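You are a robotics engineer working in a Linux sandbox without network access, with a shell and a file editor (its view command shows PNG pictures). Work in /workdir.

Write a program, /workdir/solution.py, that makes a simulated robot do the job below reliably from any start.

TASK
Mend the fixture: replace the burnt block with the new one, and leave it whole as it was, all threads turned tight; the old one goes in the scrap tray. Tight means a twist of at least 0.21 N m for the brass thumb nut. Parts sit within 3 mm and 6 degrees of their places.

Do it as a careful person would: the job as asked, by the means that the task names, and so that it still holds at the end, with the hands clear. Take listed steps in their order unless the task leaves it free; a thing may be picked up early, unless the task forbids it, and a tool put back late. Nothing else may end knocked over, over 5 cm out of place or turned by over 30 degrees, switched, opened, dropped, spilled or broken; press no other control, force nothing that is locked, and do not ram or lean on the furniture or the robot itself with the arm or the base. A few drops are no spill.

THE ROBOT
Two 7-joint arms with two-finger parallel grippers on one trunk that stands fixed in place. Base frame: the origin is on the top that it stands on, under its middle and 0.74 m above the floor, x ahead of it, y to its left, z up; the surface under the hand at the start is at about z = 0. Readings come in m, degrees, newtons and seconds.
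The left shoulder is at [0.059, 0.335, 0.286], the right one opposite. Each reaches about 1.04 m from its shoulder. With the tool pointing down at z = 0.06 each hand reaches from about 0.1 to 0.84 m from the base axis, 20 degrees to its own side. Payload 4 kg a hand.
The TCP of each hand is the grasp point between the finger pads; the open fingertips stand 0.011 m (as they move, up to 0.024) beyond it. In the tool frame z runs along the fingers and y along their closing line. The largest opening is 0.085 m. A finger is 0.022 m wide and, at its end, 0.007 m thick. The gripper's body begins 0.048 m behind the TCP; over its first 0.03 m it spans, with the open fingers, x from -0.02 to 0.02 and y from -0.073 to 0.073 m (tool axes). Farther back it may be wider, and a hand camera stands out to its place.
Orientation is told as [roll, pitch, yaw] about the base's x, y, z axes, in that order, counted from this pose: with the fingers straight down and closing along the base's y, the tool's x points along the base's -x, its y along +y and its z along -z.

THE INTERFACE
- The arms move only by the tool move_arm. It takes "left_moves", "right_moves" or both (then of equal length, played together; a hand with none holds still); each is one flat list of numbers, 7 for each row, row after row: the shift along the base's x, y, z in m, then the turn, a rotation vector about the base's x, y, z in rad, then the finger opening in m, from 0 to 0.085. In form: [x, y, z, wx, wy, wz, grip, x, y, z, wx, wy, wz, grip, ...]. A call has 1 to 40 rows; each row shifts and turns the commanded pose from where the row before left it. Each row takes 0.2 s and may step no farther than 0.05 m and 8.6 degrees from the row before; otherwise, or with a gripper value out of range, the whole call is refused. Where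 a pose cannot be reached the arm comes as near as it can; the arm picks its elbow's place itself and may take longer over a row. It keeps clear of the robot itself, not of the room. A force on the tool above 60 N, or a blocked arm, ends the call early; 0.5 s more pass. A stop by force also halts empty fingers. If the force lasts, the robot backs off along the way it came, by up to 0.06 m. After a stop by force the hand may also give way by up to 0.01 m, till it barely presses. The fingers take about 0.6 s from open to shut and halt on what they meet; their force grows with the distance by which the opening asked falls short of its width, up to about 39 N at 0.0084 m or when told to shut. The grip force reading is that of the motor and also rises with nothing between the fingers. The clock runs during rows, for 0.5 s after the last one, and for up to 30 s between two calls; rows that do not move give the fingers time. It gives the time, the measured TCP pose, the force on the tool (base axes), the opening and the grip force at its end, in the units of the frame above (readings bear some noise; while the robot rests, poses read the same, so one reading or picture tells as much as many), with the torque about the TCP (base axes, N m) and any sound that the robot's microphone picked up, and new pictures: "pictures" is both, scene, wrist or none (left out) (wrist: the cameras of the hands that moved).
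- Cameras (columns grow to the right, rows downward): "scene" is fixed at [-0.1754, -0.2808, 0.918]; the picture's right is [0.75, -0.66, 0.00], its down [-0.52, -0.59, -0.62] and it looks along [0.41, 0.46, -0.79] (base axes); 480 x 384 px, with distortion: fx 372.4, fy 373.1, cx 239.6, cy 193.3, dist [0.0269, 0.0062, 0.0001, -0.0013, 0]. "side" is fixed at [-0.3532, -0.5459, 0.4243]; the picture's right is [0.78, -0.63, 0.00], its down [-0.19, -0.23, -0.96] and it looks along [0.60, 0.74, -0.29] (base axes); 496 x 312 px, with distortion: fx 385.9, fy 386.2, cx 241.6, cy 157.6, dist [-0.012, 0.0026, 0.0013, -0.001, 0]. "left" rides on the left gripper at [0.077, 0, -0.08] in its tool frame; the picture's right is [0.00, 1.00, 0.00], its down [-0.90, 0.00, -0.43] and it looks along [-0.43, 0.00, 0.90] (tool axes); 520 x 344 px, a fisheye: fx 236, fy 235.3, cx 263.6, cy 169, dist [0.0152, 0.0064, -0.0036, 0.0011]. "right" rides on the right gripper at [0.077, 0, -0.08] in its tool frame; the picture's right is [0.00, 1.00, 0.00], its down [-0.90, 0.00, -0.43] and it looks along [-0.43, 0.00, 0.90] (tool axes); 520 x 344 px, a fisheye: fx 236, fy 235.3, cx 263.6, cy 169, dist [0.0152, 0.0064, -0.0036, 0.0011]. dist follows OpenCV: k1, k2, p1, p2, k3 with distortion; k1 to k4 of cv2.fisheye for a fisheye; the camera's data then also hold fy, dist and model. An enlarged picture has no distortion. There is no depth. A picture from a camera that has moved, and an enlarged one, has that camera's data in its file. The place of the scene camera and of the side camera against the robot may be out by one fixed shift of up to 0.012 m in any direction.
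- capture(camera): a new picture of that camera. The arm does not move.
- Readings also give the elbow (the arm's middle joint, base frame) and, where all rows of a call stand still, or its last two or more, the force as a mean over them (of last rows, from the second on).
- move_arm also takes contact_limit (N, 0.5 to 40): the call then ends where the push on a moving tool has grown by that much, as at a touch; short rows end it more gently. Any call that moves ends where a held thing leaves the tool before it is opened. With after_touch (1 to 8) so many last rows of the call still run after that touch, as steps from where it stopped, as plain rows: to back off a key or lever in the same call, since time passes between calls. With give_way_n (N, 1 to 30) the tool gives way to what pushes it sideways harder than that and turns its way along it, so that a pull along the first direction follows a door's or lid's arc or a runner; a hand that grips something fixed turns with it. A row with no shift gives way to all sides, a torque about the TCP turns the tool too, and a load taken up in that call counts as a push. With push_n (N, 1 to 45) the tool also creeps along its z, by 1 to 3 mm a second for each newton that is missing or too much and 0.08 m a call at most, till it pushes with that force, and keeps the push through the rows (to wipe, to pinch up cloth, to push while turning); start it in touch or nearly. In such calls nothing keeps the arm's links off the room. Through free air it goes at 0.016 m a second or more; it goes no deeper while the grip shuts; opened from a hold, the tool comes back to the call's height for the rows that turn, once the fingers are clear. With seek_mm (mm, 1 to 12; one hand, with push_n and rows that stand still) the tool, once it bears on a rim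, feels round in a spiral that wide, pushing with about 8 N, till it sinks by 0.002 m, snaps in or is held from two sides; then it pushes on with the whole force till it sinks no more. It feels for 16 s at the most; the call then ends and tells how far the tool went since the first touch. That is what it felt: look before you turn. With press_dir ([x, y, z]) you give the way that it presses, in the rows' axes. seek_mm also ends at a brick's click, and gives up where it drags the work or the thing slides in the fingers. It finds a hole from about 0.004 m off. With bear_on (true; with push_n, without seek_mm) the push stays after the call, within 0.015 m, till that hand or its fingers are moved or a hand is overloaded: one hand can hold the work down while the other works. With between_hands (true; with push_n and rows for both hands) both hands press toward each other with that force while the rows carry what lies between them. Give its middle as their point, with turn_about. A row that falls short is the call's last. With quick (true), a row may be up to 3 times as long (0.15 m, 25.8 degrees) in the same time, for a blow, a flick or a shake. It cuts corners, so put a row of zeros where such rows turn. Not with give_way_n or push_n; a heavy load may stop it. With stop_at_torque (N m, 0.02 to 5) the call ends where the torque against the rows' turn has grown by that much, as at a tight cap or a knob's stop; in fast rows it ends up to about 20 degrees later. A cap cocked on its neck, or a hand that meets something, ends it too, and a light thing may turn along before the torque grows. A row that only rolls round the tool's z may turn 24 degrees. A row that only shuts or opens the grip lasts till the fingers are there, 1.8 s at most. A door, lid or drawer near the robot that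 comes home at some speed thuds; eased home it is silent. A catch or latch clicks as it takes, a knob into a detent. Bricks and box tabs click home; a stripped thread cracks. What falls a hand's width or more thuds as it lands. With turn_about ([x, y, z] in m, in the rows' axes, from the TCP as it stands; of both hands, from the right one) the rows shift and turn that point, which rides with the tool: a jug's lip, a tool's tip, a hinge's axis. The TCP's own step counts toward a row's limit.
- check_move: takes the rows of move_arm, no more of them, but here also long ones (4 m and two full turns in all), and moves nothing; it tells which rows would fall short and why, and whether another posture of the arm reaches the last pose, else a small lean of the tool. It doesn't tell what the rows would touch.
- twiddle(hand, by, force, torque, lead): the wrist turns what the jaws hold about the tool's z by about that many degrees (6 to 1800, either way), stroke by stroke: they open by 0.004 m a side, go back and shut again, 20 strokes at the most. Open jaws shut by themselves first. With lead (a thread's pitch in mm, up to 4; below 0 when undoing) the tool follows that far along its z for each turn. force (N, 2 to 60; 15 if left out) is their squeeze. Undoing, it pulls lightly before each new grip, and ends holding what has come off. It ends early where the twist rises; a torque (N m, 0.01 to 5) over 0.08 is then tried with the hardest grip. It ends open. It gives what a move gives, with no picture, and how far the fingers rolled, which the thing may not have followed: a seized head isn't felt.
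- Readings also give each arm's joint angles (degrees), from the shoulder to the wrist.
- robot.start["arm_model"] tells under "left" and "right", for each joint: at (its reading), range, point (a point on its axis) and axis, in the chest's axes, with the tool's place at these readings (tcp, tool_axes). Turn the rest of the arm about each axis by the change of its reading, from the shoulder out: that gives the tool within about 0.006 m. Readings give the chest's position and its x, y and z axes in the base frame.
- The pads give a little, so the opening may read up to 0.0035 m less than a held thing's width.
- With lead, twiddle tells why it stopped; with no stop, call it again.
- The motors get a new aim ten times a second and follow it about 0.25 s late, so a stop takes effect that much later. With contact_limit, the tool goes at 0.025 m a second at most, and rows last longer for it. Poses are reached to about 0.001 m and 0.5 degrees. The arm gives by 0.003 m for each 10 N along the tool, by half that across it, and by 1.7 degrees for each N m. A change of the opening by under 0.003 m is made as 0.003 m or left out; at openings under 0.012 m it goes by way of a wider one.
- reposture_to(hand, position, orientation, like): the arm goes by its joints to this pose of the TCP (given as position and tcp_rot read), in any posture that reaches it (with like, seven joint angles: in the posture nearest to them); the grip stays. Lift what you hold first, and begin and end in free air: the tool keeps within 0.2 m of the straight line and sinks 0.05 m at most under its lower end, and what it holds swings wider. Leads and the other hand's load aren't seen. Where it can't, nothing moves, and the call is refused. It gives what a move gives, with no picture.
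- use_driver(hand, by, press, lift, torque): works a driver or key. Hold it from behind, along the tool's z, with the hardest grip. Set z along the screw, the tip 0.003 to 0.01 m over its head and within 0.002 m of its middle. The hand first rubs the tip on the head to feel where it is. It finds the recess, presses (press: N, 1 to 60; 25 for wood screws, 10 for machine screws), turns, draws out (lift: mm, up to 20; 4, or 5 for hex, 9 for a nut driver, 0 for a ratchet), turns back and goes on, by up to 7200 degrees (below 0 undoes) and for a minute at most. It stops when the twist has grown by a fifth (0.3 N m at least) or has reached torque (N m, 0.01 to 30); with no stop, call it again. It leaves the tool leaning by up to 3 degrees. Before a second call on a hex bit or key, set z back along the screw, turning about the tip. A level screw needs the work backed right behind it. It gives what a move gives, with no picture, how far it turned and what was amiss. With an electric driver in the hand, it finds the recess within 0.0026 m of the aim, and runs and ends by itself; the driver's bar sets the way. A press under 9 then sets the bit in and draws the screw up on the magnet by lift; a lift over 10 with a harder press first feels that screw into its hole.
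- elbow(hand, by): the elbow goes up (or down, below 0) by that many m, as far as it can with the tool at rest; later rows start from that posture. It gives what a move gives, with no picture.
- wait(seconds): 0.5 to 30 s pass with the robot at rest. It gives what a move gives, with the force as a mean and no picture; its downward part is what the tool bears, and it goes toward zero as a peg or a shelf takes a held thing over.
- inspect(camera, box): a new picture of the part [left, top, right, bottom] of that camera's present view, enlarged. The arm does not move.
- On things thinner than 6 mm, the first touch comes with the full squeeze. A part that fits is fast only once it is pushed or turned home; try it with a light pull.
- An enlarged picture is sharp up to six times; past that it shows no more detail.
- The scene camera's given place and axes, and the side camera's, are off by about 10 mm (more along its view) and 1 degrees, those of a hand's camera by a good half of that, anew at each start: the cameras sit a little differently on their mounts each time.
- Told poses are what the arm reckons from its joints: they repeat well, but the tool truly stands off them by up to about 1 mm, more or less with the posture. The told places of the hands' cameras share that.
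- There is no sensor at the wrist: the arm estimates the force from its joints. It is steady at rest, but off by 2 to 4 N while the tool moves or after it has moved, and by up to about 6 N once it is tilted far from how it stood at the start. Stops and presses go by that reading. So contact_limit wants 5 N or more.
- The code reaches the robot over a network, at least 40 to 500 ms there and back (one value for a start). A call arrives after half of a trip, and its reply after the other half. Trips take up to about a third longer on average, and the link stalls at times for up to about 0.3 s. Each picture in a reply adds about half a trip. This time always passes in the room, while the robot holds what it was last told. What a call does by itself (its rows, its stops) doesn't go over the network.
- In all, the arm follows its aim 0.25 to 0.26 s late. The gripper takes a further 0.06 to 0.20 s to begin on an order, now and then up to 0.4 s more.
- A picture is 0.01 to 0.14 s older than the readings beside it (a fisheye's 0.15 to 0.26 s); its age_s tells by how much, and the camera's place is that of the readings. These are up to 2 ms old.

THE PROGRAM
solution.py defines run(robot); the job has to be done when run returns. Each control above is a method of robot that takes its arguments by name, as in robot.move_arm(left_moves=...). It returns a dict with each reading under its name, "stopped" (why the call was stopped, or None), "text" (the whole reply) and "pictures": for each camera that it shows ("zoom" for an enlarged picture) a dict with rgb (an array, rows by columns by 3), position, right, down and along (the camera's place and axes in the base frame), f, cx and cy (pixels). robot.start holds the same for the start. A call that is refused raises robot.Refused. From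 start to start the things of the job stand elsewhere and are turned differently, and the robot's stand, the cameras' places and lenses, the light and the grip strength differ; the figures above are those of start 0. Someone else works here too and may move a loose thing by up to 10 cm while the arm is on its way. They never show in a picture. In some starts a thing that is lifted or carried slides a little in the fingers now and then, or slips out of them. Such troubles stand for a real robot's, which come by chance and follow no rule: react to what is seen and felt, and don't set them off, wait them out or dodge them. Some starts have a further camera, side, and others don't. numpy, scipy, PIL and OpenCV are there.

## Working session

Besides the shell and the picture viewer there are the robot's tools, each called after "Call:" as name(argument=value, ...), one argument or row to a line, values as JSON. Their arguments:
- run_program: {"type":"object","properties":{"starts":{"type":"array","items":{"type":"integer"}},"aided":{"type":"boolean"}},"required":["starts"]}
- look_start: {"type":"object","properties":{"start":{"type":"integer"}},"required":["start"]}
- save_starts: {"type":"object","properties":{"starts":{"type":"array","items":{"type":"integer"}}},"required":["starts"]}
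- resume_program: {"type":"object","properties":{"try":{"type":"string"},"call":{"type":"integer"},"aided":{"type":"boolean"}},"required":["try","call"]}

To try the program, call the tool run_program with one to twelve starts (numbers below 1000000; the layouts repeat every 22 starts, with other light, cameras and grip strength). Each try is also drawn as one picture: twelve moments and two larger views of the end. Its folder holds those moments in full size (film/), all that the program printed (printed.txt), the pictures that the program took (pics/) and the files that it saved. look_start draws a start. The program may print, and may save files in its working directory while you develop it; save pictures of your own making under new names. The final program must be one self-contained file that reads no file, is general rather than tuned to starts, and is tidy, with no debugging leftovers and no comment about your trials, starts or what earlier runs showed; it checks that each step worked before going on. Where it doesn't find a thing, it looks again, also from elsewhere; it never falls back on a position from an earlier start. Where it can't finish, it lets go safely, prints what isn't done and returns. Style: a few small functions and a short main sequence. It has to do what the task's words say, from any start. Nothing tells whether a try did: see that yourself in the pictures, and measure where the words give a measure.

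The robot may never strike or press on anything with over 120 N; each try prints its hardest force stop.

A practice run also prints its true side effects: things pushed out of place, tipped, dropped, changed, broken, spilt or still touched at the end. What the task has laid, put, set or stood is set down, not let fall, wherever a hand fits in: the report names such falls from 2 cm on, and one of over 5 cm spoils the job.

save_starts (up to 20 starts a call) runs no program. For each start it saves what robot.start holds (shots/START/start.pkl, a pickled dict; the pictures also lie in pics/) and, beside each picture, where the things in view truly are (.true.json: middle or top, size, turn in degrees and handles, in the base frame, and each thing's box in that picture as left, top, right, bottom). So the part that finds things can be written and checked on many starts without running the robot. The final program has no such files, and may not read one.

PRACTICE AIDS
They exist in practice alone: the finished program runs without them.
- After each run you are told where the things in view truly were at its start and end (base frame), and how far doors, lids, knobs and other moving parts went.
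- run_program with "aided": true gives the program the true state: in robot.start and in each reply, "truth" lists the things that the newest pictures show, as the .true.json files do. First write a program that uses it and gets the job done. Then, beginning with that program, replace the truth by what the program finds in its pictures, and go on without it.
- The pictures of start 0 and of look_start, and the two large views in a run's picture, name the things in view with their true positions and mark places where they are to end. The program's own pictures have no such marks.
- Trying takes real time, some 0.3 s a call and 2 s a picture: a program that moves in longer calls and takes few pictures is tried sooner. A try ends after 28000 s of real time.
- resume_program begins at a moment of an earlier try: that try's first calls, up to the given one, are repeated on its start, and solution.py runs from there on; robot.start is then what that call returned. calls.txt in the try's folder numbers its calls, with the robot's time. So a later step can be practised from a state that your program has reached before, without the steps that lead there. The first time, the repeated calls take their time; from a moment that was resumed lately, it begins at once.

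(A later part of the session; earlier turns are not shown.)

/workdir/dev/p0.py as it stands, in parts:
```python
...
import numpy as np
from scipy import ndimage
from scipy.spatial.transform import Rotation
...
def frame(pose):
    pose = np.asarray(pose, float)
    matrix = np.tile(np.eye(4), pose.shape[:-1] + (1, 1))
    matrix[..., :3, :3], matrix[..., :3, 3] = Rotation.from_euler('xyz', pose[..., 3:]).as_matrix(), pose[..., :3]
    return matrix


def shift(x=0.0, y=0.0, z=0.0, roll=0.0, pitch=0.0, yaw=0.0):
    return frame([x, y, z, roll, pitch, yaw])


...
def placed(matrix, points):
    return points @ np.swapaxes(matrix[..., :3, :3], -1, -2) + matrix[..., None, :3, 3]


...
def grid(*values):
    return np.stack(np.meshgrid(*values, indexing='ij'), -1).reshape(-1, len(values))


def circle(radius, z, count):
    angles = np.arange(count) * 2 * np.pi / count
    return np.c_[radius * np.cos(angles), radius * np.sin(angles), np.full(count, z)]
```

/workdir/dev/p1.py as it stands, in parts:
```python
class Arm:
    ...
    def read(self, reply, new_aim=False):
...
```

View /workdir/dev/v.png

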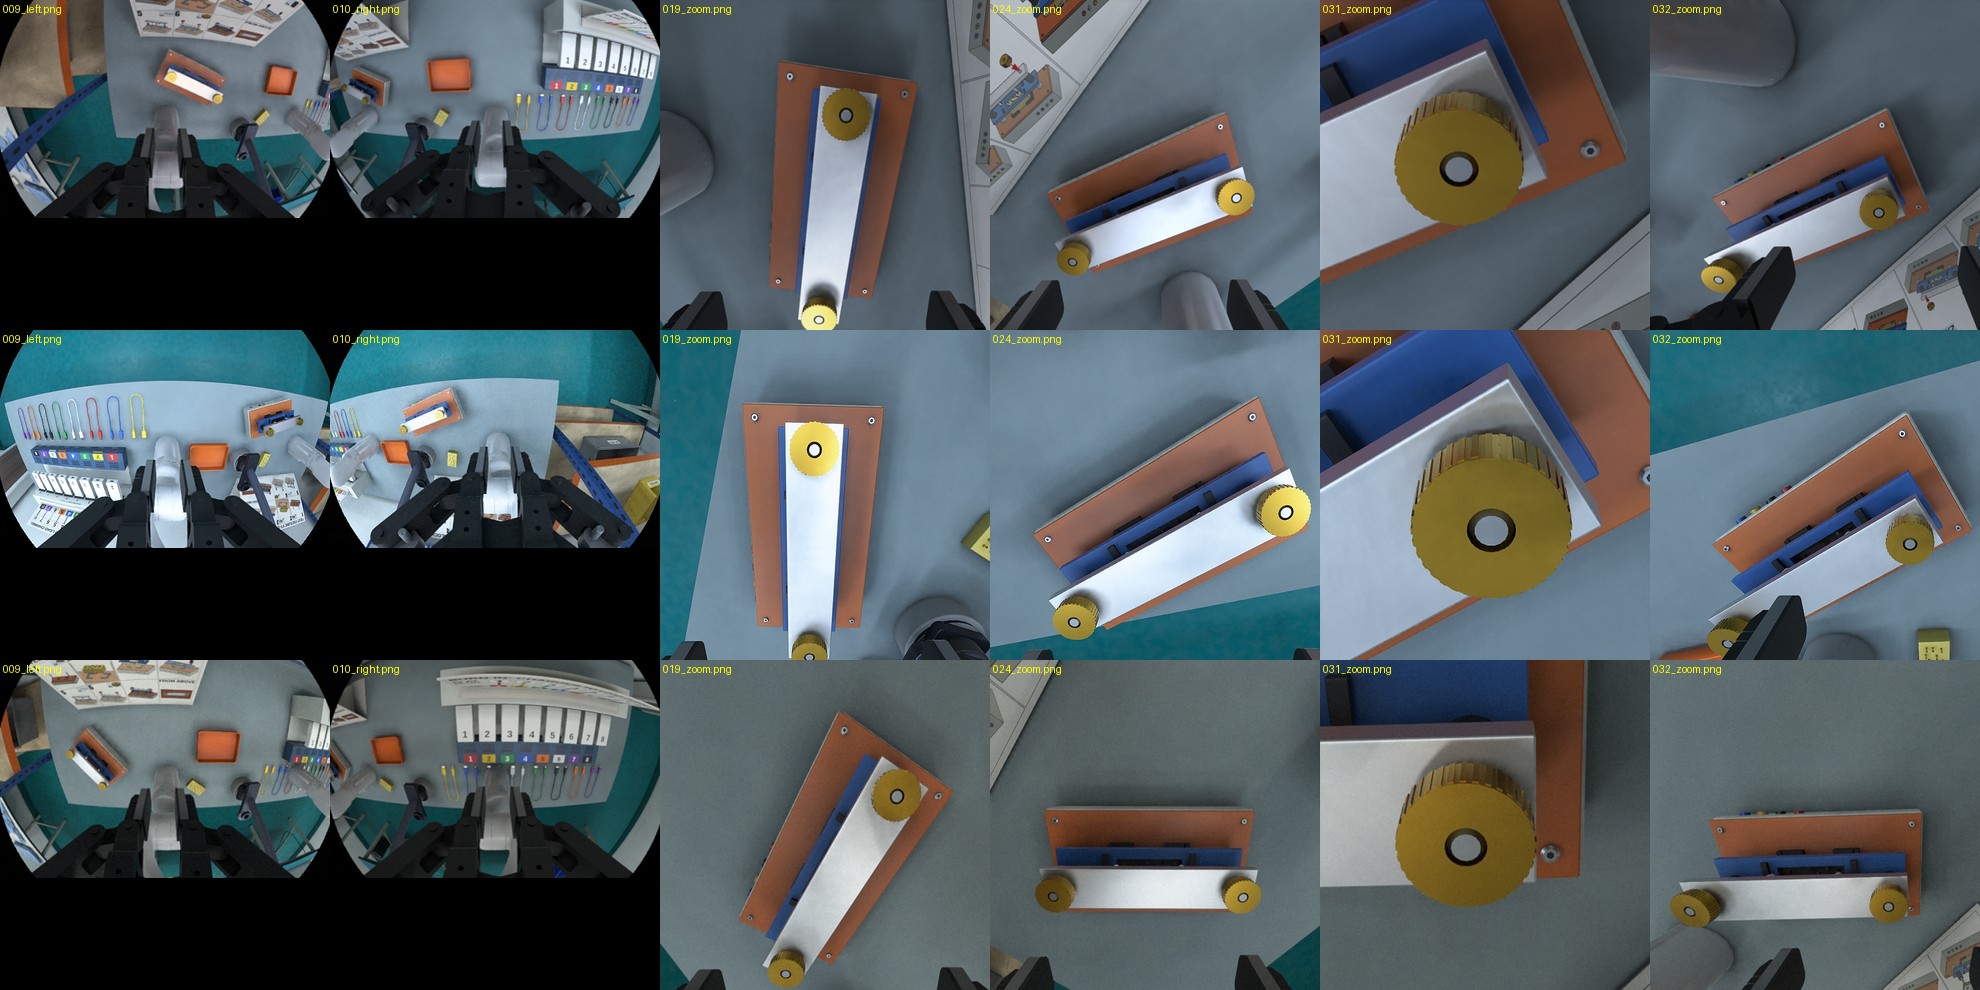

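```bash
cd /workdir; cat > dev/off.py <<'EOF'
"""offline helpers"""
import json, glob, pickle, os, sys
import numpy as np, cv2
from PIL import Image
np.set_printoptions(suppress=True, linewidth=200, precision=3)
def load(png):
    d = json.load(open(png[:-4] + '.json')); d = {k: (np.array(v) if isinstance(v, list) else v) for k, v in d.items()}
    d['rgb'] = np.array(Image.open(png).convert('RGB')); return d
def truth(s):
    T = {}
    for c in ['scene', 'side', 'left', 'right']:
        try: d = json.load(open(f'/workdir/shots/{s%22}/pics/000_{c}.true.json'))
        except Exception: continue
        for t in d['things']: T[t['name']] = t
    return T
def pics(run, kind): return sorted(glob.glob(f'/workdir/runs/{run}/pics/*_{kind}.png'))
def log(*a): print(*a)
EOF
cat > /tmp/t.py <<'EOF'
import sys; sys.path.insert(0,'/workdir/dev')
from off import *
exec(open('/workdir/dev/p0.py').read())
def project(pic,P):
    q=(P-pic['position'])@np.array([pic['right'],pic['down'],pic['along']]).T
    r=np.hypot(q[:,0],q[:,1]); 
    if pic.get('model')=='fisheye':
        t=np.arctan2(r,q[:,2]); k=pic['dist']; s=t*(1+k[0]*t**2+k[1]*t**4+k[2]*t**6+k[3]*t**8)/r
    else: s=1/q[:,2]
    return q[:,:2]*s[:,None]*[pic['f'],pic.get('fy',pic['f'])]+[pic['cx'],pic['cy']]
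def col(pic,P):
    uv=project(pic,P).round().astype(int); h,w=pic['rgb'].shape[:2]
    return np.median(pic['rgb'][uv[:,1].clip(0,h-1),uv[:,0].clip(0,w-1)],axis=0).astype(float)
def ab(c,b):
    l=np.log((c+4)/(b+4)); return np.array([l.mean(),l[0]-l[1],(l[0]+l[1])/2-l[2]]).round(2)
for s in (0,2,3,5,6,9,10,11,15,16,18,21):
    T=truth(s); run=f'012_start{s}'
    F=lambda n: shift(*T[n].get('centre',T[n].get('top'))[:2],0,yaw=np.radians(T[n]['yaw']))
    for side in ('left','right'):
        p=load(pics(run,side)[1])
        b=col(p,grid(np.linspace(0,.3,30),np.linspace(-.25,.25,50)+(0.2 if side=='left' else -0.1),[0]))
        print(s,side[0],b,'tray',ab(col(p,placed(F('scrap tray'),grid([-.03,0,.03],[-.02,0,.02],[.004]))),b),'block',ab(col(p,placed(F('new block'),grid([-.01,0,.01],[-.005,0,.005],[.024]))),b),
          'base',ab(col(p,placed(F('fixture base'),grid([-.05,0,.05],[np.sign((np.linalg.inv(F('fixture base'))@np.r_[p['position'],1])[1])*.045],[.052]))),b))
print(load(pics('012_start0','zoom')[0]).keys(), {k:v for k,v in load(pics('012_start0','zoom')[0]).items() if k!='rgb'})
EOF
python3 /tmp/t.py; grep zoom runs/012_start0/log.txt
```

```text
0 l [105. 113. 122.] tray [0.15 0.63 0.72] block [0.32 0.16 0.65] base [-0.07  0.51  0.51]
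0 r [102. 114. 126.] tray [0.   0.74 0.91] block [0.23 0.14 0.71] base [-0.48  0.68  0.98]
2 l [137. 144. 149.] tray [-0.09  0.66  0.76] block [0.2  0.11 0.61] base [-0.14  0.45  0.47]
2 r [ 95. 107. 115.] tray [-0.23  0.81  1.14] block [0.02 0.16 0.8 ] base [-0.35  0.62  0.77]
3 l [131. 142. 142.] tray [0.   0.67 0.78] block [0.18 0.14 0.64] base [-0.23  0.59  0.65]
3 r [111. 122. 128.] tray [-0.13  0.78  1.12] block [0.18 0.16 0.7 ] base [-0.39  0.66  0.87]
5 l [101. 117. 128.] tray [-0.03  0.74  0.9 ] block [0.25 0.17 0.66] base [-0.2   0.54  0.55]
5 r [83. 84. 87.] tray [0.09 0.63 0.71] block [0.26 0.06 0.63] base [-0.39  0.58  0.73]
6 l [112. 122. 122.] tray [-0.07  0.72  0.96] block [0.27 0.13 0.63] base [-0.04  0.49  0.53]
6 r [137. 133. 128.] tray [-0.01  0.59  0.79] block [0.25 0.02 0.59] base [-0.39  0.52  0.73]
9 l [122. 140. 146.] tray [0.07 0.66 0.81] block [0.17 0.16 0.71] base [-0.13  0.54  0.57]
9 r [118.  125.5 123. ] tray [0.09 0.6  0.69] block [0.2  0.09 0.59] base [-0.28  0.56  0.64]
10 l [154. 179. 199.] tray [-0.38  0.76  1.1 ] block [0.01 0.15 0.67] base [-0.35  0.6   0.82]
10 r [142. 162. 178.] tray [-0.2   0.69  1.03] block [0.11 0.12 0.63] base [-0.06  0.47  0.53]
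11 l [135. 154. 166.] tray [-0.35  0.78  1.07] block [0.1  0.14 0.64] base [-0.44  0.63  0.82]
11 r [134. 147. 159.] tray [-0.25  0.74  1.12] block [0.17 0.12 0.65] base [-0.17  0.52  0.61]
15 l [ 95. 102. 101.] tray [0.02 0.72 0.9 ] block [0.2  0.14 0.71] base [-0.19  0.53  0.57]
15 r [108. 117. 118.] tray [0.07 0.65 0.72] block [0.22 0.09 0.63] base [-0.32  0.6   0.83]
16 l [116.5 124.  127. ] tray [0.19 0.59 0.7 ] block [0.3  0.09 0.61] base [-0.06  0.49  0.54]
16 r [120. 126. 130.] tray [-0.1   0.7   0.95] block [0.17 0.12 0.65] base [-0.4   0.64  0.8 ]
18 l [117. 126. 126.] tray [-0.11  0.68  0.8 ] block [0.14 0.13 0.66] base [-0.24  0.56  0.66]
18 r [ 94. 102. 102.] tray [-0.3   0.84  1.16] block [0.15 0.16 0.71] base [-0.57  0.61  0.76]
21 l [103. 118. 126.] tray [0.01 0.75 0.86] block [0.3  0.18 0.65] base [-0.25  0.59  0.59]
21 r [100.  107.  116.5] tray [0.01 0.67 0.77] block [0.25 0.12 0.67] base [-0.38  0.62  0.78]
dict_keys(['position', 'right', 'down', 'along', 'f', 'cx', 'cy', 'age_s', 'rgb']) {'position': array([0.242, 0.324, 0.32 ]), 'right': array([ 0.963, -0.271,  0.   ]), 'down': array([-0.245, -0.871,  0.426]), 'along': array([-0.115, -0.41 , -0.905]), 'f': 462.3, 'cx': 281.7, 'cy': 390.3, 'age_s': 0.252}
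zoom [150, 18, 362, 222] (520, 520, 3) 462.3
zoom [143, 0, 384, 233] (520, 520, 3) 379.3
zoom [168, 19, 378, 221] (520, 520, 3) 468.1
zoom [216, 127, 312, 213] (520, 520, 3) 1248.3
zoom [98, 23, 341, 260] (520, 520, 3) 377.4
zoom [216, 125, 312, 212] (520, 520, 3) 1248.3
zoom [183, 0, 443, 228] (520, 520, 3) 319.5
```

```bash
cd /workdir; sed -i 's/^from scipy import ndimage$/from scipy import ndimage, optimize/' dev/p0.py
cat > dev/p2.py <<'EOF'


class Part:
    """A box or an upright cylinder; its frame lies in the middle of that body, `foot` above its lowest point."""

    def __init__(self, name, colour, size, foot=None, top_only=False):
        self.name, self.colour, self.size, self.round = name, colour, np.array(size), size[0] == size[1]
        self.foot, self.frame, half = foot or size[2] / 2, None, self.size / 2
        rim = circle(half[0], 0, 32) if self.round else grid([-half[0], half[0]], [-half[1], half[1]], [0])
        self.corners = np.vstack([rim + [0, 0, half[2]], rim - [0, 0, half[2]]])
        self.outline = self.corners[:len(rim)] if top_only else self.corners


class View:
    """A picture of a hand camera, its colours counted against the bench's."""

    def __init__(self, picture, mount, bench):
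        self.picture, self.told = picture, np.eye(4)
        self.told[:3] = np.array([picture[key] for key in ('right', 'down', 'along', 'position')]).T
        self.camera = self.told @ mount
        self.rgb = cv2.GaussianBlur(picture['rgb'].astype(np.float32), (0, 0), 0.8)
        tint = np.log((self.rgb + 6) / (bench + 6)).astype(np.float32)
        light, red, yellow = tint.mean(2), tint[..., 0] - tint[..., 1], (tint[..., 0] + tint[..., 1]) / 2 - tint[..., 2]
        chroma = np.hypot(red, yellow)
        plain = light[(chroma < 0.1) & (abs(light) < 0.45)]
        light -= np.median(plain) if plain.size > 0.1 * light.size else 0
        grey = 2 - chroma / 0.18
        self.classes = {name: np.clip(value, 0, 1) for name, value in dict(
            orange=np.minimum(red - 0.25 * yellow, yellow) / 0.3,
            yellow=(np.minimum(yellow, yellow - 1.3 * red) - 0.05) / 0.35,
            blue=(-yellow - 0.1) / 0.35,
            black=np.minimum((-light - 0.4) / 0.5, grey + 0.7),
            silver=np.minimum((light - 0.04) / 0.2, grey),
            bench=np.minimum(np.minimum(0.5 - light, light + 0.75) / 0.15, 2.2 - chroma / 0.1)).items()}

    def project(self, points, camera=None):
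        local, picture = placed(np.linalg.inv(self.camera if camera is None else camera), points), self.picture
        scale = 1 / np.maximum(local[:, 2], 1e-3)
        if picture.get('model') == 'fisheye':
            off = np.hypot(local[:, 0], local[:, 1]) + 1e-9
            angle = np.arctan2(off, local[:, 2]).clip(0, 1.5)
            scale = angle * np.polyval([*picture['dist'][::-1], 1], angle ** 2) / off
        return local[:, :2] * scale[:, None] * [picture['f'], picture.get('fy', picture['f'])] + [picture['cx'], picture['cy']]

    def sample(self, image, pixels):
        return cv2.remap(image, pixels.astype(np.float32), None, cv2.INTER_LINEAR, borderValue=(np.nan,) * 3)

    def edges(self, part, at, reach):
        """Points of the part's outline, their outward normals, the edges found along these and how clear those are."""
        pixels = self.project(placed(at, part.outline))
        hull = cv2.convexHull(pixels.astype(np.float32), returnPoints=False).ravel()
        hull = np.r_[hull, hull[0]]
        sides = np.diff(pixels[hull], axis=0)
        ends = np.r_[0, np.cumsum(np.linalg.norm(sides, axis=1))]
        along = (np.arange(120) + 0.5) / 120 * ends[-1]
        points = np.c_[tuple(np.interp(along, ends, part.outline[hull, i]) for i in range(3))]
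        normals = (sides[:, ::-1] * [1, -1] / np.diff(ends)[:, None])[np.searchsorted(ends, along) - 1]
        per_metre = self.picture['f'] / placed(np.linalg.inv(self.camera) @ at, points)[:, 2]
        steps = np.arange(-int(reach * per_metre.mean()) - 5, int(reach * per_metre.mean()) + 6)
        lines = self.project(placed(at, points))[:, None] + normals[:, None] * steps[:, None]
        drop = -ndimage.correlate1d(self.sample(self.classes[part.colour], lines), [-1, -1, -1, 0, 0, 0, 1, 1, 1], axis=1) / 3
        strength = np.linalg.norm(np.gradient(self.sample(self.rgb, lines), axis=1), axis=2)
        score = np.nan_to_num(np.minimum(drop, 0.6).clip(0) * strength)
        row, best = np.arange(len(points)), (score * (1 - 0.3 * (steps / steps[-1]) ** 2))[:, 4:-4].argmax(1) + 4
        before, peak, after = (score[row, best + i] for i in (-1, 0, 1))
        between = np.clip((before - after) / np.minimum(2 * (before - 2 * peak + after), -1e-6), -1, 1)
        clear = np.nan_to_num(np.minimum(drop[row, best] / 0.5, strength[row, best] / 5)).clip(0, 1)
        return points, normals / per_metre[:, None], lines[row, best] + normals * between[:, None], clear

    def misfit(self, edges, at, camera=None):
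        points, normals, found, clear = edges
        return ((self.project(placed(at, points), camera) - found) * normals).sum(1)

    def fit(self, part, at, free=(0, 1, 5), reach=0.008):
        """The part's frame that suits the picture best, and the share of its outline that is then seen."""
        def moved(values):
            change = np.zeros(6)
            change[list(free)] = values
            return shift(*at[:3, 3]) @ frame(change) @ shift(*-at[:3, 3]) @ at

        for far in (reach, reach / 2, 0.002, 0.001):
            edges = self.edges(part, at, far)
            residue = lambda values: np.r_[edges[3] * self.misfit(edges, moved(values)), 0.003 * values]
            at = moved(optimize.least_squares(residue, np.zeros(len(free)), loss='cauchy', f_scale=far / 4, x_scale=0.01, gtol=1e-14).x)
        return at, np.mean(edges[3] * (abs(self.misfit(edges, at)) < 0.0007))
EOF
cat > /tmp/t.py <<'EOF'
import sys,time; sys.path.insert(0,'/workdir/dev')
from off import *
exec(open('/workdir/dev/p0.py').read()); exec(open('/workdir/dev/p2.py').read())
def draw(v,part,at,e=None):
    im=v.picture['rgb'].copy(); e=v.edges(part,at,0.001)
    r=v.misfit(e,at)
    for (x,y),c,d in zip(v.project(placed(at,e[0])),e[3],r): cv2.circle(im,(int(x*16),int(y*16)),16,(0,255,0) if c>0.5 and abs(d)<0.0007 else (255,0,0),-1,cv2.LINE_AA,4)
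    return im
ims=[]
for s in (0,2,3,5,6,9,10,11,15,16,18,21):
    T=truth(s); run=f'012_start{s}'; side=open(f'runs/{run}/printed.txt').read().split()[0]
    p=load(pics(run,side)[1]); v=View(p,np.eye(4),np.ones(3)*100)
    uv=v.project(grid(np.linspace(0,.3,30),np.linspace(-.25,.25,50)+(0.2 if side=='left' else -0.1),[0]))
    bench=np.nanmedian(v.sample(v.rgb,uv[None])[0],axis=0)
    base=Part('base','orange',(0.22,0.12,0.052),top_only=True); nut=Part('nut','yellow',(0.028,0.028,0.011))
    B=shift(*T['fixture base']['centre'][:2],0.026,yaw=np.radians(T['fixture base']['yaw']))
    V=[View(load(f),np.eye(4),bench) for f in pics(run,'zoom')]
    wide=[v for v in V if v.picture['f']<800]; near=[v for v in V if v.picture['f']>=800]
    t0=time.time(); fits=[v.fit(base,B,(0,1,2,5),0.014) for v in wide]; t1=time.time()-t0
    E=[v.edges(base,f[0],0.001) for v,f in zip(wide,fits)]
    def solve(n,dims=False):
        def res(p):
            M=frame(p[:6]); A=B@shift(p[6],p[7],yaw=p[8]); S=np.diag([1+p[9]*dims,1+p[10]*dims,1,1])
            return np.r_[np.concatenate([e[3]*v.misfit(e,A@S,v.told@M) for v,e in list(zip(wide,E))[:n]]),0.003*p]
        r=optimize.least_squares(res,np.zeros(11),loss='cauchy',f_scale=0.0003,x_scale=0.01,gtol=1e-14); return r.x,np.sqrt(np.mean(np.clip(r.fun,-.0006,.0006)**2))
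    for n,d in ((3,False),(5,False),(5,True)):
        p,rms=solve(n,d); M=frame(p[:6]); A=B@shift(p[6],p[7],yaw=p[8])
        out=[]
        for v in V: v.camera=v.told@M
        for v in near:
            N=min((A@shift(x,0,0.1355-0.026) for x in (-.075,.075)),key=lambda N:np.linalg.norm(v.project(N[None,:3,3])-260))
            N2,q=v.fit(nut,N,(0,1),0.004); out.append(((N2-N)[:2,3]*1000).round(2)); out.append(round(q,2))
        print(s,n,'mount',(p[:3]*1000).round(1),np.degrees(p[3:6]).round(2),'base',(p[6:8]*1000).round(1),np.degrees(p[8]).round(2),'dims',(p[9:]*[220,120]).round(2),'rms',round(rms*1000,3),'nuts',*out, *([np.round([f[1] for f in fits],2),round(t1,2)] if n==3 else []))
    if s in (0,10,18): ims+=[draw(wide[0],base,A),draw(wide[-1],base,A),draw(near[-1],nut,N2)]
Image.fromarray(np.vstack([np.hstack(ims[i:i+3]) for i in range(0,9,3)])).save('dev/v.png')
EOF
python3 /tmp/t.py
```

```text
0 3 mount [-28.3  13.8 -16.5] [ -1.36  10.68 -23.73] base [1.4 0.1] 26.48 dims [0. 0.] rms 0.252 nuts [0. 0.] 0.0 [0. 0.] 0.0 [0.79 0.76 0.78 0.73 0.7 ] 0.11
0 5 mount [  6.4   7.5 -18.4] [ 0.68 -0.21  0.24] base [-1.6 -0.6] 0.28 dims [0. 0.] rms 0.289 nuts [ 1.93 -3.65] 0.5 [ 2.   -2.96] 0.51
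0 5 mount [  5.8   7.4 -10.2] [ 0.93 -0.15  0.26] base [-0.9 -0.6] 0.26 dims [-2.48 -3.48] rms 0.242 nuts [ 1.08 -1.51] 0.75 [ 0.88 -0.93] 0.78
2 3 mount [47.4 15.3  6.8] [ -3.99 -13.93  32.35] base [ 1.3 -0.4] -35.05 dims [0. 0.] rms 0.292 nuts [0. 0.] 0.0 [0. 0.] 0.0 [0.81 0.76 0.73 0.74 0.72] 0.1
2 5 mount [ 6.2  0.7 -0.4] [0.2  0.02 0.03] base [ 1.4 -0. ] -0.1 dims [0. 0.] rms 0.33 nuts [ 1.23 -2.95] 0.52 [ 2.25 -2.52] 0.52
2 5 mount [6.1 0.3 4.4] [0.3  0.02 0.02] base [ 1.7 -0. ] -0.09 dims [-2.38 -2.4 ] rms 0.288 nuts [ 0.35 -1.14] 0.78 [ 1.13 -0.97] 0.82
3 3 mount [ 8.2 -2.8 -9.5] [-0.08 -2.99  4.2 ] base [-0.1  1.5] -5.86 dims [0. 0.] rms 0.319 nuts [-5.05  0.8 ] 0.55 [ 9.52 -2.53] 0.51 [0.79 0.87 0.72 0.77 0.75] 0.1
3 5 mount [-3.3 -0.2 -8. ] [ 0.52  0.03 -0.64] base [-0.5  1.1] -0.19 dims [0. 0.] rms 0.34 nuts [ 2.24 -2.54] 0.56 [ 2.23 -3.  ] 0.52
3 5 mount [-2.   0.2 -2.9] [ 0.77 -0.18 -0.75] base [-0.4  1.2] -0.18 dims [-3.6  -2.49] rms 0.292 nuts [ 2.24 -1.06] 0.97 [ 2.14 -1.54] 0.97
5 3 mount [4.7 0.2 0.3] [ 0.16 -0.61 -0.75] base [1.7 1.1] 0.46 dims [0. 0.] rms 0.321 nuts [-3.21 -1.71] 0.57 [-5.13 -1.45] 0.58 [0.85 0.72 0.78 0.59 0.58] 0.08
5 5 mount [ 5.  -9.4 -0.3] [-1.75 -0.78 -0.02] base [1.1 0.8] -0.17 dims [0. 0.] rms 0.348 nuts [ 0.54 -1.92] 0.58 [ 0.11 -1.51] 0.57
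5 5 mount [ 4.  -2.8  4. ] [-0.26 -0.66  0.05] base [1.1 0.5] -0.18 dims [-1.71 -2.58] rms 0.321 nuts [-0.83 -1.21] 0.75 [-1.18 -1.19] 0.7
6 3 mount [ 4.2  4.2 -1.8] [-0.45 -1.18  0.94] base [ 1.7 -0.6] -1.26 dims [0. 0.] rms 0.298 nuts [ 1.76 -0.75] 0.51 [3.58 0.37] 0.42 [0.74 0.82 0.73 0.77 0.7 ] 0.09
6 5 mount [-1.7  3.3 -3.6] [-0.66  0.12  0.07] base [ 2.3 -0.9] 0.02 dims [0. 0.] rms 0.3 nuts [ 2.35 -1.28] 0.5 [0.59 0.31] 0.4
6 5 mount [-1.3  2.6  4.5] [-0.51  0.06  0.04] base [ 1.2 -1. ] 0.02 dims [-4.01 -3.87] rms 0.275 nuts [ 0.55 -1.1 ] 0.97 [ 0.44 -0.72] 0.98
9 3 mount [ 7.   1.2 -0.7] [-0.33 -1.46  1.03] base [ 0.1 -0.1] -1.32 dims [0. 0.] rms 0.312 nuts [ 1.17 -0.53] 0.53 [ 3.68 -0.17] 0.54 [0.72 0.87 0.71 0.78 0.76] 0.08
9 5 mount [ 7.4  4.1 -0.2] [ 0.28 -1.37  0.11] base [ 0.3 -0.1] -0.41 dims [0. 0.] rms 0.313 nuts [ 3.69 -0.45] 0.55 [ 3.93 -0.43] 0.53
9 5 mount [7.  3.5 5.4] [ 0.35 -1.3   0.09] base [-0.4 -0.2] -0.37 dims [-2.94 -2.55] rms 0.279 nuts [ 2.68 -0.04] 0.91 [ 2.71 -0.14] 0.91
10 3 mount [-5.8  3.9 -5.4] [ 1.03  1.98 -3.39] base [ 1.9 -0.6] 4.2 dims [0. 0.] rms 0.254 nuts [-6.46 -3.06] 0.37 [0.55 0.02] 0.5 [0.78 0.75 0.77 0.78 0.71] 0.11
10 5 mount [ 0.7  0.  -4.7] [0.41 0.01 0.1 ] base [-0.6 -0.7] 0.2 dims [0. 0.] rms 0.336 nuts [-2.97  0.84] 0.51 [-3.41  0.27] 0.51
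10 5 mount [0.1 0.2 3. ] [0.69 0.14 0.15] base [-0.  -0.7] 0.21 dims [-3.32 -3.5 ] rms 0.226 nuts [-1.05 -0.32] 0.95 [-1.24 -0.1 ] 0.95
11 3 mount [-9.1 -2.  -9.8] [-0.19  1.34 -2.6 ] base [-1.5  0.2] 3.33 dims [0. 0.] rms 0.275 nuts [-6.98  3.86] 0.51 [ 1.13 -0.38] 0.52 [0.82 0.73 0.82 0.53 0.58] 0.1
11 5 mount [-4.6 -2.6 -9.8] [-0.21 -0.07  0.71] base [0.2 0.2] -0.29 dims [0. 0.] rms 0.275 nuts [-3.41  0.53] 0.53 [-3.49  1.07] 0.49
11 5 mount [-2.9 -2.6 -3.2] [-0.01 -0.37  0.59] base [0.1 0.2] -0.28 dims [-1.9  -2.91] rms 0.217 nuts [-1.82 -0.64] 0.71 [-2.01 -0.11] 0.7
15 3 mount [63.1 41.4 14.9] [-12.63 -22.52  58.89] base [ 0.1 -1.4] -61.09 dims [0. 0.] rms 0.231 nuts [0. 0.] 0.0 [0.76 0.82 0.74 0.74] 0.08
15 5 mount [ 2.   4.8 -1.9] [-0.19 -0.36  0.2 ] base [-1.7 -1.4] 0.07 dims [0. 0.] rms 0.243 nuts [ 3.4  -2.66] 0.48
15 5 mount [2.3 4.2 8.2] [ 0.06 -0.42  0.1 ] base [-0.6 -1.4] 0.14 dims [-5.62 -4.43] rms 0.204 nuts [ 0.62 -0.18] 0.96
16 3 mount [-25.9   5.4   2.4] [ -2.55  10.5  -24.85] base [ 0.9 -0.2] 26.5 dims [0. 0.] rms 0.314 nuts [0. 0.] 0.0 [0.76 0.77 0.75 0.69] 0.09
16 5 mount [9.9 0.2 0.8] [-0.28 -1.16  0.74] base [ 0.5 -0.3] -1.48 dims [0. 0.] rms 0.335 nuts [3.08 0.35] 0.52
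16 5 mount [9.3 5.3 5.2] [ 0.9  -1.02  0.46] base [ 0.7 -0.3] -1.17 dims [-1.9  -1.93] rms 0.289 nuts [ 3.44 -0.43] 0.62
18 3 mount [-13.1  -1.   -1. ] [ -1.18   5.55 -12.86] base [0.5 0.3] 14.82 dims [0. 0.] rms 0.346 nuts [ 3.49 -0.93] 0.11 [ 5.31 -1.95] 0.08 [0.78 0.74 0.73 0.57 0.57] 0.11
18 5 mount [ 5.8 -6.3 -1.9] [-1.39 -0.47  0.42] base [-0.1  0.2] 0.33 dims [0. 0.] rms 0.323 nuts [0.11 0.21] 0.51 [0.18 0.37] 0.53
18 5 mount [ 4.1 -5.2  1.8] [-1.06 -0.14  0.54] base [-0.   0.2] 0.34 dims [-1.95 -1.92] rms 0.286 nuts [-0.6   0.22] 0.68 [-0.58  0.39] 0.69
21 3 mount [ 3.6 -2.   3.4] [-0.42 -0.74 -1.17] base [ 0.7 -2.2] 0.34 dims [0. 0.] rms 0.313 nuts [-1.33 -3.94] 0.52 [-2.72 -3.26] 0.55 [0.83 0.74 0.74 0.55 0.56] 0.09
21 5 mount [-2.3 -5.5  2.9] [-1.05  0.22 -0.08] base [ 0.3 -2.5] -0.18 dims [0. 0.] rms 0.381 nuts [-0.84 -1.06] 0.52 [-0.86 -0.33] 0.52
21 5 mount [-1.6 -3.3 10. ] [-0.39  0.05 -0.15] base [ 0.3 -2.6] -0.19 dims [-4.41 -3.61] rms 0.341 nuts [ 0.26 -0.6 ] 0.94 [ 0.38 -0.27] 0.93
```

View /workdir/dev/v.png

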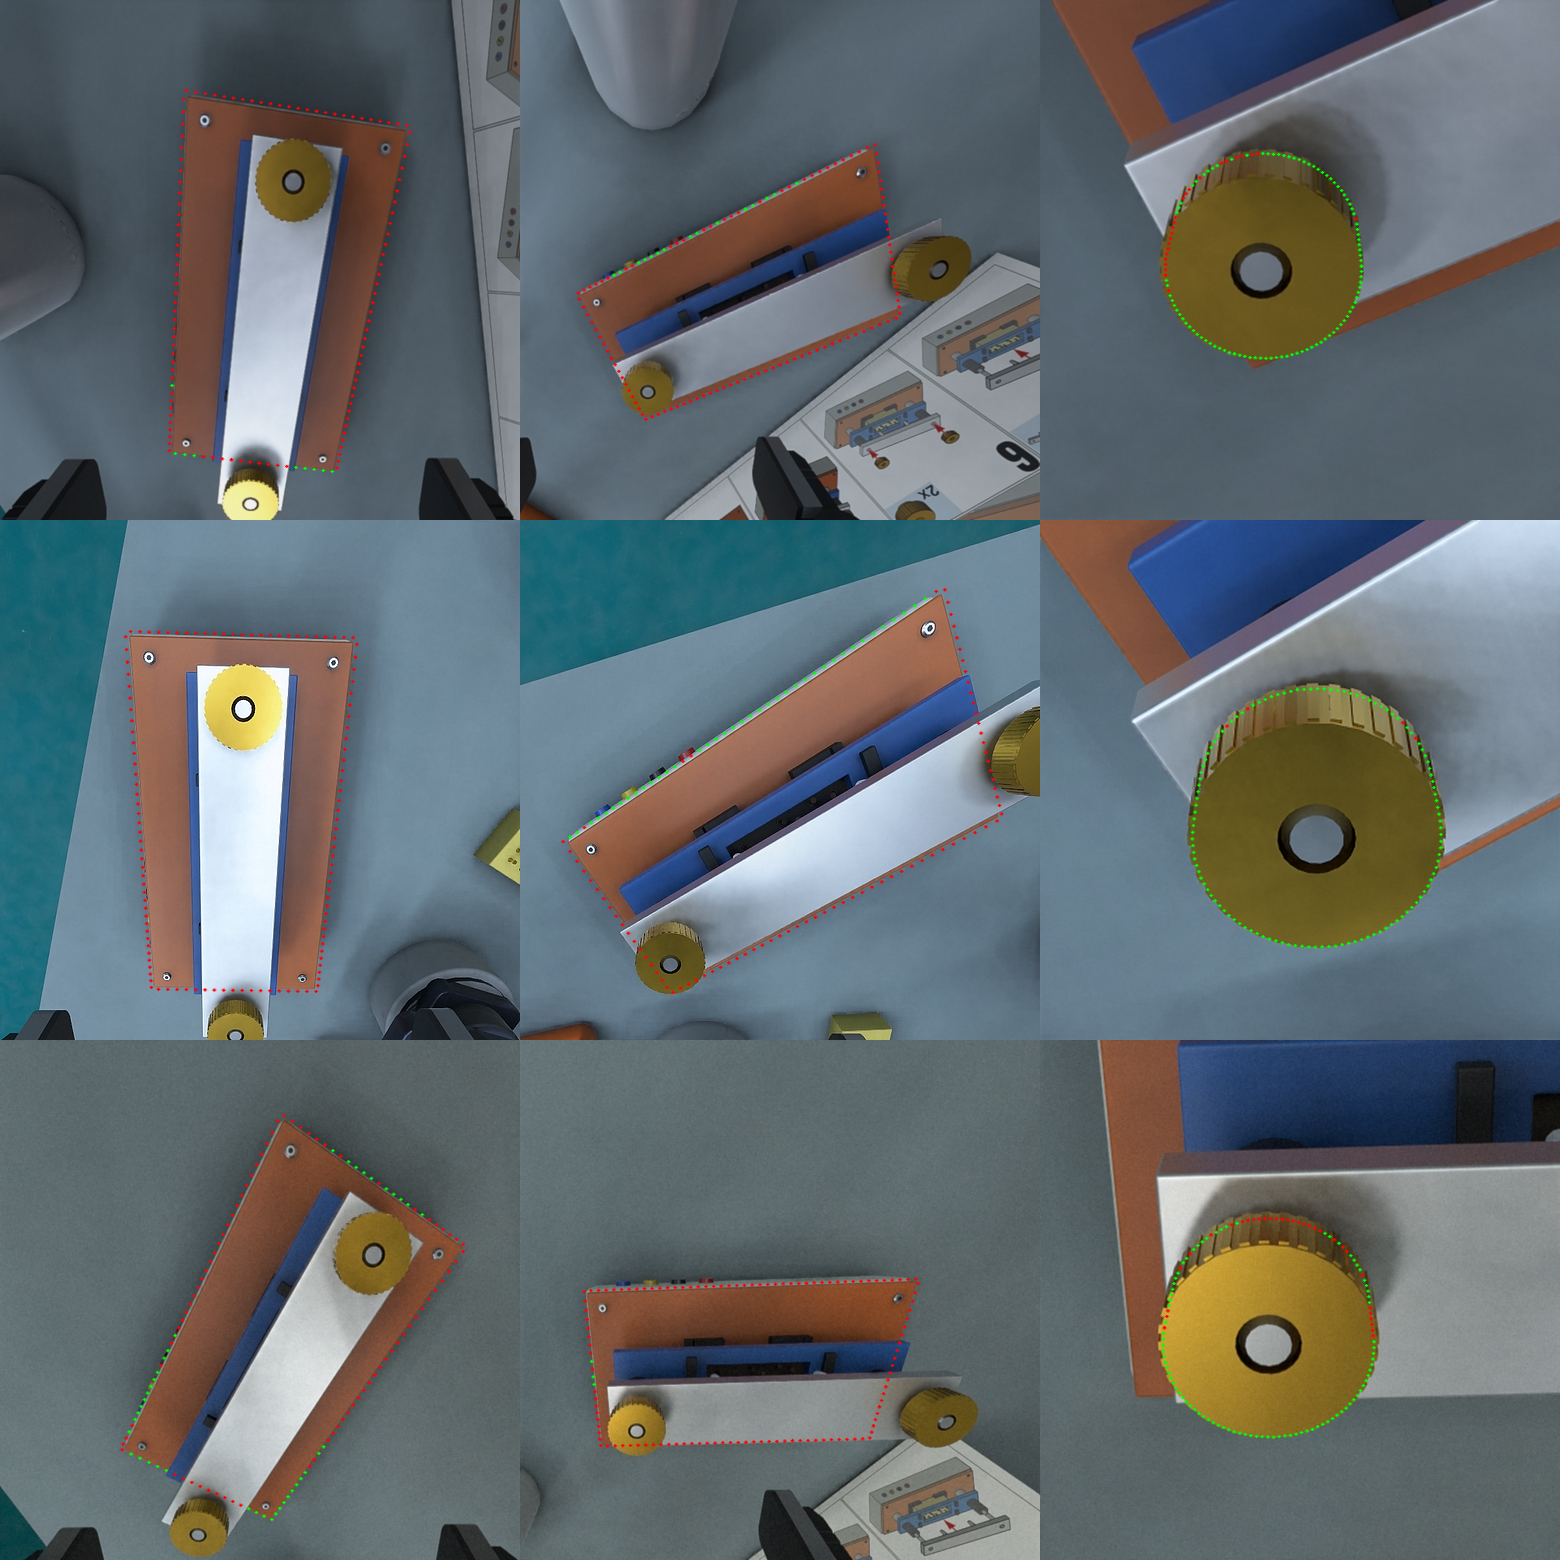

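```bash
cd /workdir; cat > /tmp/t.py <<'EOF'
import sys,time; sys.path.insert(0,'/workdir/dev')
from off import *
exec(open('/workdir/dev/p0.py').read()); exec(open('/workdir/dev/p2.py').read())
D=[]
for s in (0,2,3,5,6,9,10,11,15,16,18,21):
    T=truth(s); run=f'012_start{s}'; side=open(f'runs/{run}/printed.txt').read().split()[0]
    p=load(pics(run,side)[1]); v=View(p,np.eye(4),np.ones(3)*100)
    uv=v.project(grid(np.linspace(0,.3,30),np.linspace(-.25,.25,50)+(0.2 if side=='left' else -0.1),[0]))
    bench=np.nanmedian(v.sample(v.rgb,uv[None])[0],axis=0)
    B=shift(*T['fixture base']['centre'][:2],0,yaw=np.radians(T['fixture base']['yaw']))
    D.append((s,B,[View(load(f),np.eye(4),bench) for f in pics(run,'zoom')]))
def model(d):
    return [(Part('base','orange',d[:3]),shift(z=0.052-d[2]/2))]+[(Part('nut','yellow',(d[3],d[3],d[4])),shift(x,0,0.141-d[4]/2)) for x in (-.075,.075)]+[(Part('bar','silver',(d[5],d[6],0.01),top_only=True),shift(z=0.12))]
d0=np.array([0.216,0.116,0.002,0.028,0.011,0.18,0.036])
for s,B,V in D:
    d=d0.copy(); p=np.zeros(9)
    for it in range(3):
        E=[]
        for v in V:
            v.camera=v.told@frame(p[:6]); A=B@shift(p[6],p[7],yaw=p[8])
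            for k,(part,seat) in enumerate(model(d)):
                if v.picture['f']>800 and k in (0,3): continue
                if it==0 and k: continue
                at=v.fit(part,A@seat,(0,1,2,5),0.014)[0] if it==0 else A@seat
                e=v.edges(part,at,[0.001,0.003,0.0012][it])
                if e[3].mean()>0.3: E.append((v,k,e,part.size))
        def res(x):
            M=frame(x[:6]); A=B@shift(x[6],x[7],yaw=x[8]); m=model(x[9:])
            return np.r_[np.concatenate([e[3]*v.misfit(e,A@m[k][1]@np.diag([*(m[k][0].size/sz),1]),v.told@M) for v,k,e,sz in E]),0.003*x[:9],(0.03 if it else 10)*(x[9:]-d0)]
        r=optimize.least_squares(res,np.r_[p,d],loss='cauchy',f_scale=0.0003,x_scale=0.01,gtol=1e-14); p,d=r.x[:9],r.x[9:]
    print(s,'mount',(p[:3]*1000).round(1),np.degrees(p[3:6]).round(2),'base',(p[6:8]*1000).round(1),np.degrees(p[8]).round(2),'dims',(d*1000).round(2),'rms',round(1000*np.sqrt(np.mean(np.clip(r.fun,-.0006,.0006)**2)),3))
EOF
python3 /tmp/t.py; python3 - <<'EOF'
from PIL import Image
import glob
a=Image.open('/workdir/runs/012_start10/pics/032_zoom.png').crop((0,200,200,400)).resize((700,700),Image.LANCZOS)
b=Image.open('/workdir/runs/012_start18/pics/031_zoom.png').resize((700,700),Image.LANCZOS)
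M=Image.new('RGB',(1400,700)); M.paste(a,(0,0)); M.paste(b,(700,0)); M.save('/workdir/dev/v.png')
EOF
```

```text
0 mount [ 5.8  6.7 -8.4] [ 0.87 -0.17  0.31] base [-0.3 -0.6] 0.22 dims [215.61 115.57   7.87  28.42  10.46 179.31  35.58] rms 0.244
2 mount [ 4.4 -1.5  6. ] [0.13 0.35 0.12] base [ 1.5 -0.2] -0.09 dims [215.83 115.97   5.92  28.4   11.01 179.54  35.49] rms 0.296
3 mount [-4.7 -3.1 -2.8] [ 0.29  0.24 -0.54] base [-0.4  0.9] -0.21 dims [216.16 115.87   3.55  28.56  10.16 179.46  35.5 ] rms 0.239
5 mount [ 2.2 -2.6  6.9] [-0.16 -0.37  0.13] base [1.3 0.4] -0.24 dims [215.93 115.68  -0.69  28.42  10.78 179.52  35.58] rms 0.262
6 mount [-0.7  1.8  4.8] [-0.63 -0.04  0.04] base [ 1.2 -1. ] 0.0 dims [215.74 115.82   4.89  28.54  10.24 179.45  35.44] rms 0.252
9 mount [2.5 0.6 6. ] [-0.14 -0.48  0.43] base [-0.4 -0.6] -0.38 dims [216.12 116.05   2.96  28.41  10.44 179.62  35.53] rms 0.28
10 mount [-1.1 -0.3  3.9] [0.64 0.37 0.21] base [ 0.2 -0.8] 0.21 dims [216.   115.79  11.07  28.56  10.44 179.59  35.43] rms 0.216
11 mount [-3.  -3.1 -0.7] [ 0.   -0.33  0.59] base [-0.6  0.1] -0.28 dims [215.66 115.93   2.53  28.51  10.24 179.58  35.54] rms 0.236
15 mount [2.2 3.9 7.6] [-0.01 -0.4   0.07] base [-0.2 -1.3] 0.21 dims [215.69 115.74   5.91  28.51  10.4  179.52  35.41] rms 0.208
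16 mount [4.1 4.5 8.4] [ 1.03 -0.    0.4 ] base [ 0.9 -0.7] -0.63 dims [215.97 115.92  16.28  28.62   9.89 179.6   35.58] rms 0.23
18 mount [ 4.7 -0.4  5.2] [-0.   -0.25  0.48] base [-0.   0.6] 0.35 dims [215.78 116.09  -4.01  28.44  10.52 179.81  35.61] rms 0.248
21 mount [-2.1 -2.5 10.1] [-0.21  0.13 -0.12] base [ 0.5 -2.5] -0.19 dims [215.71 116.29  -0.02  28.41  10.6  179.3   35.48] rms 0.258
```

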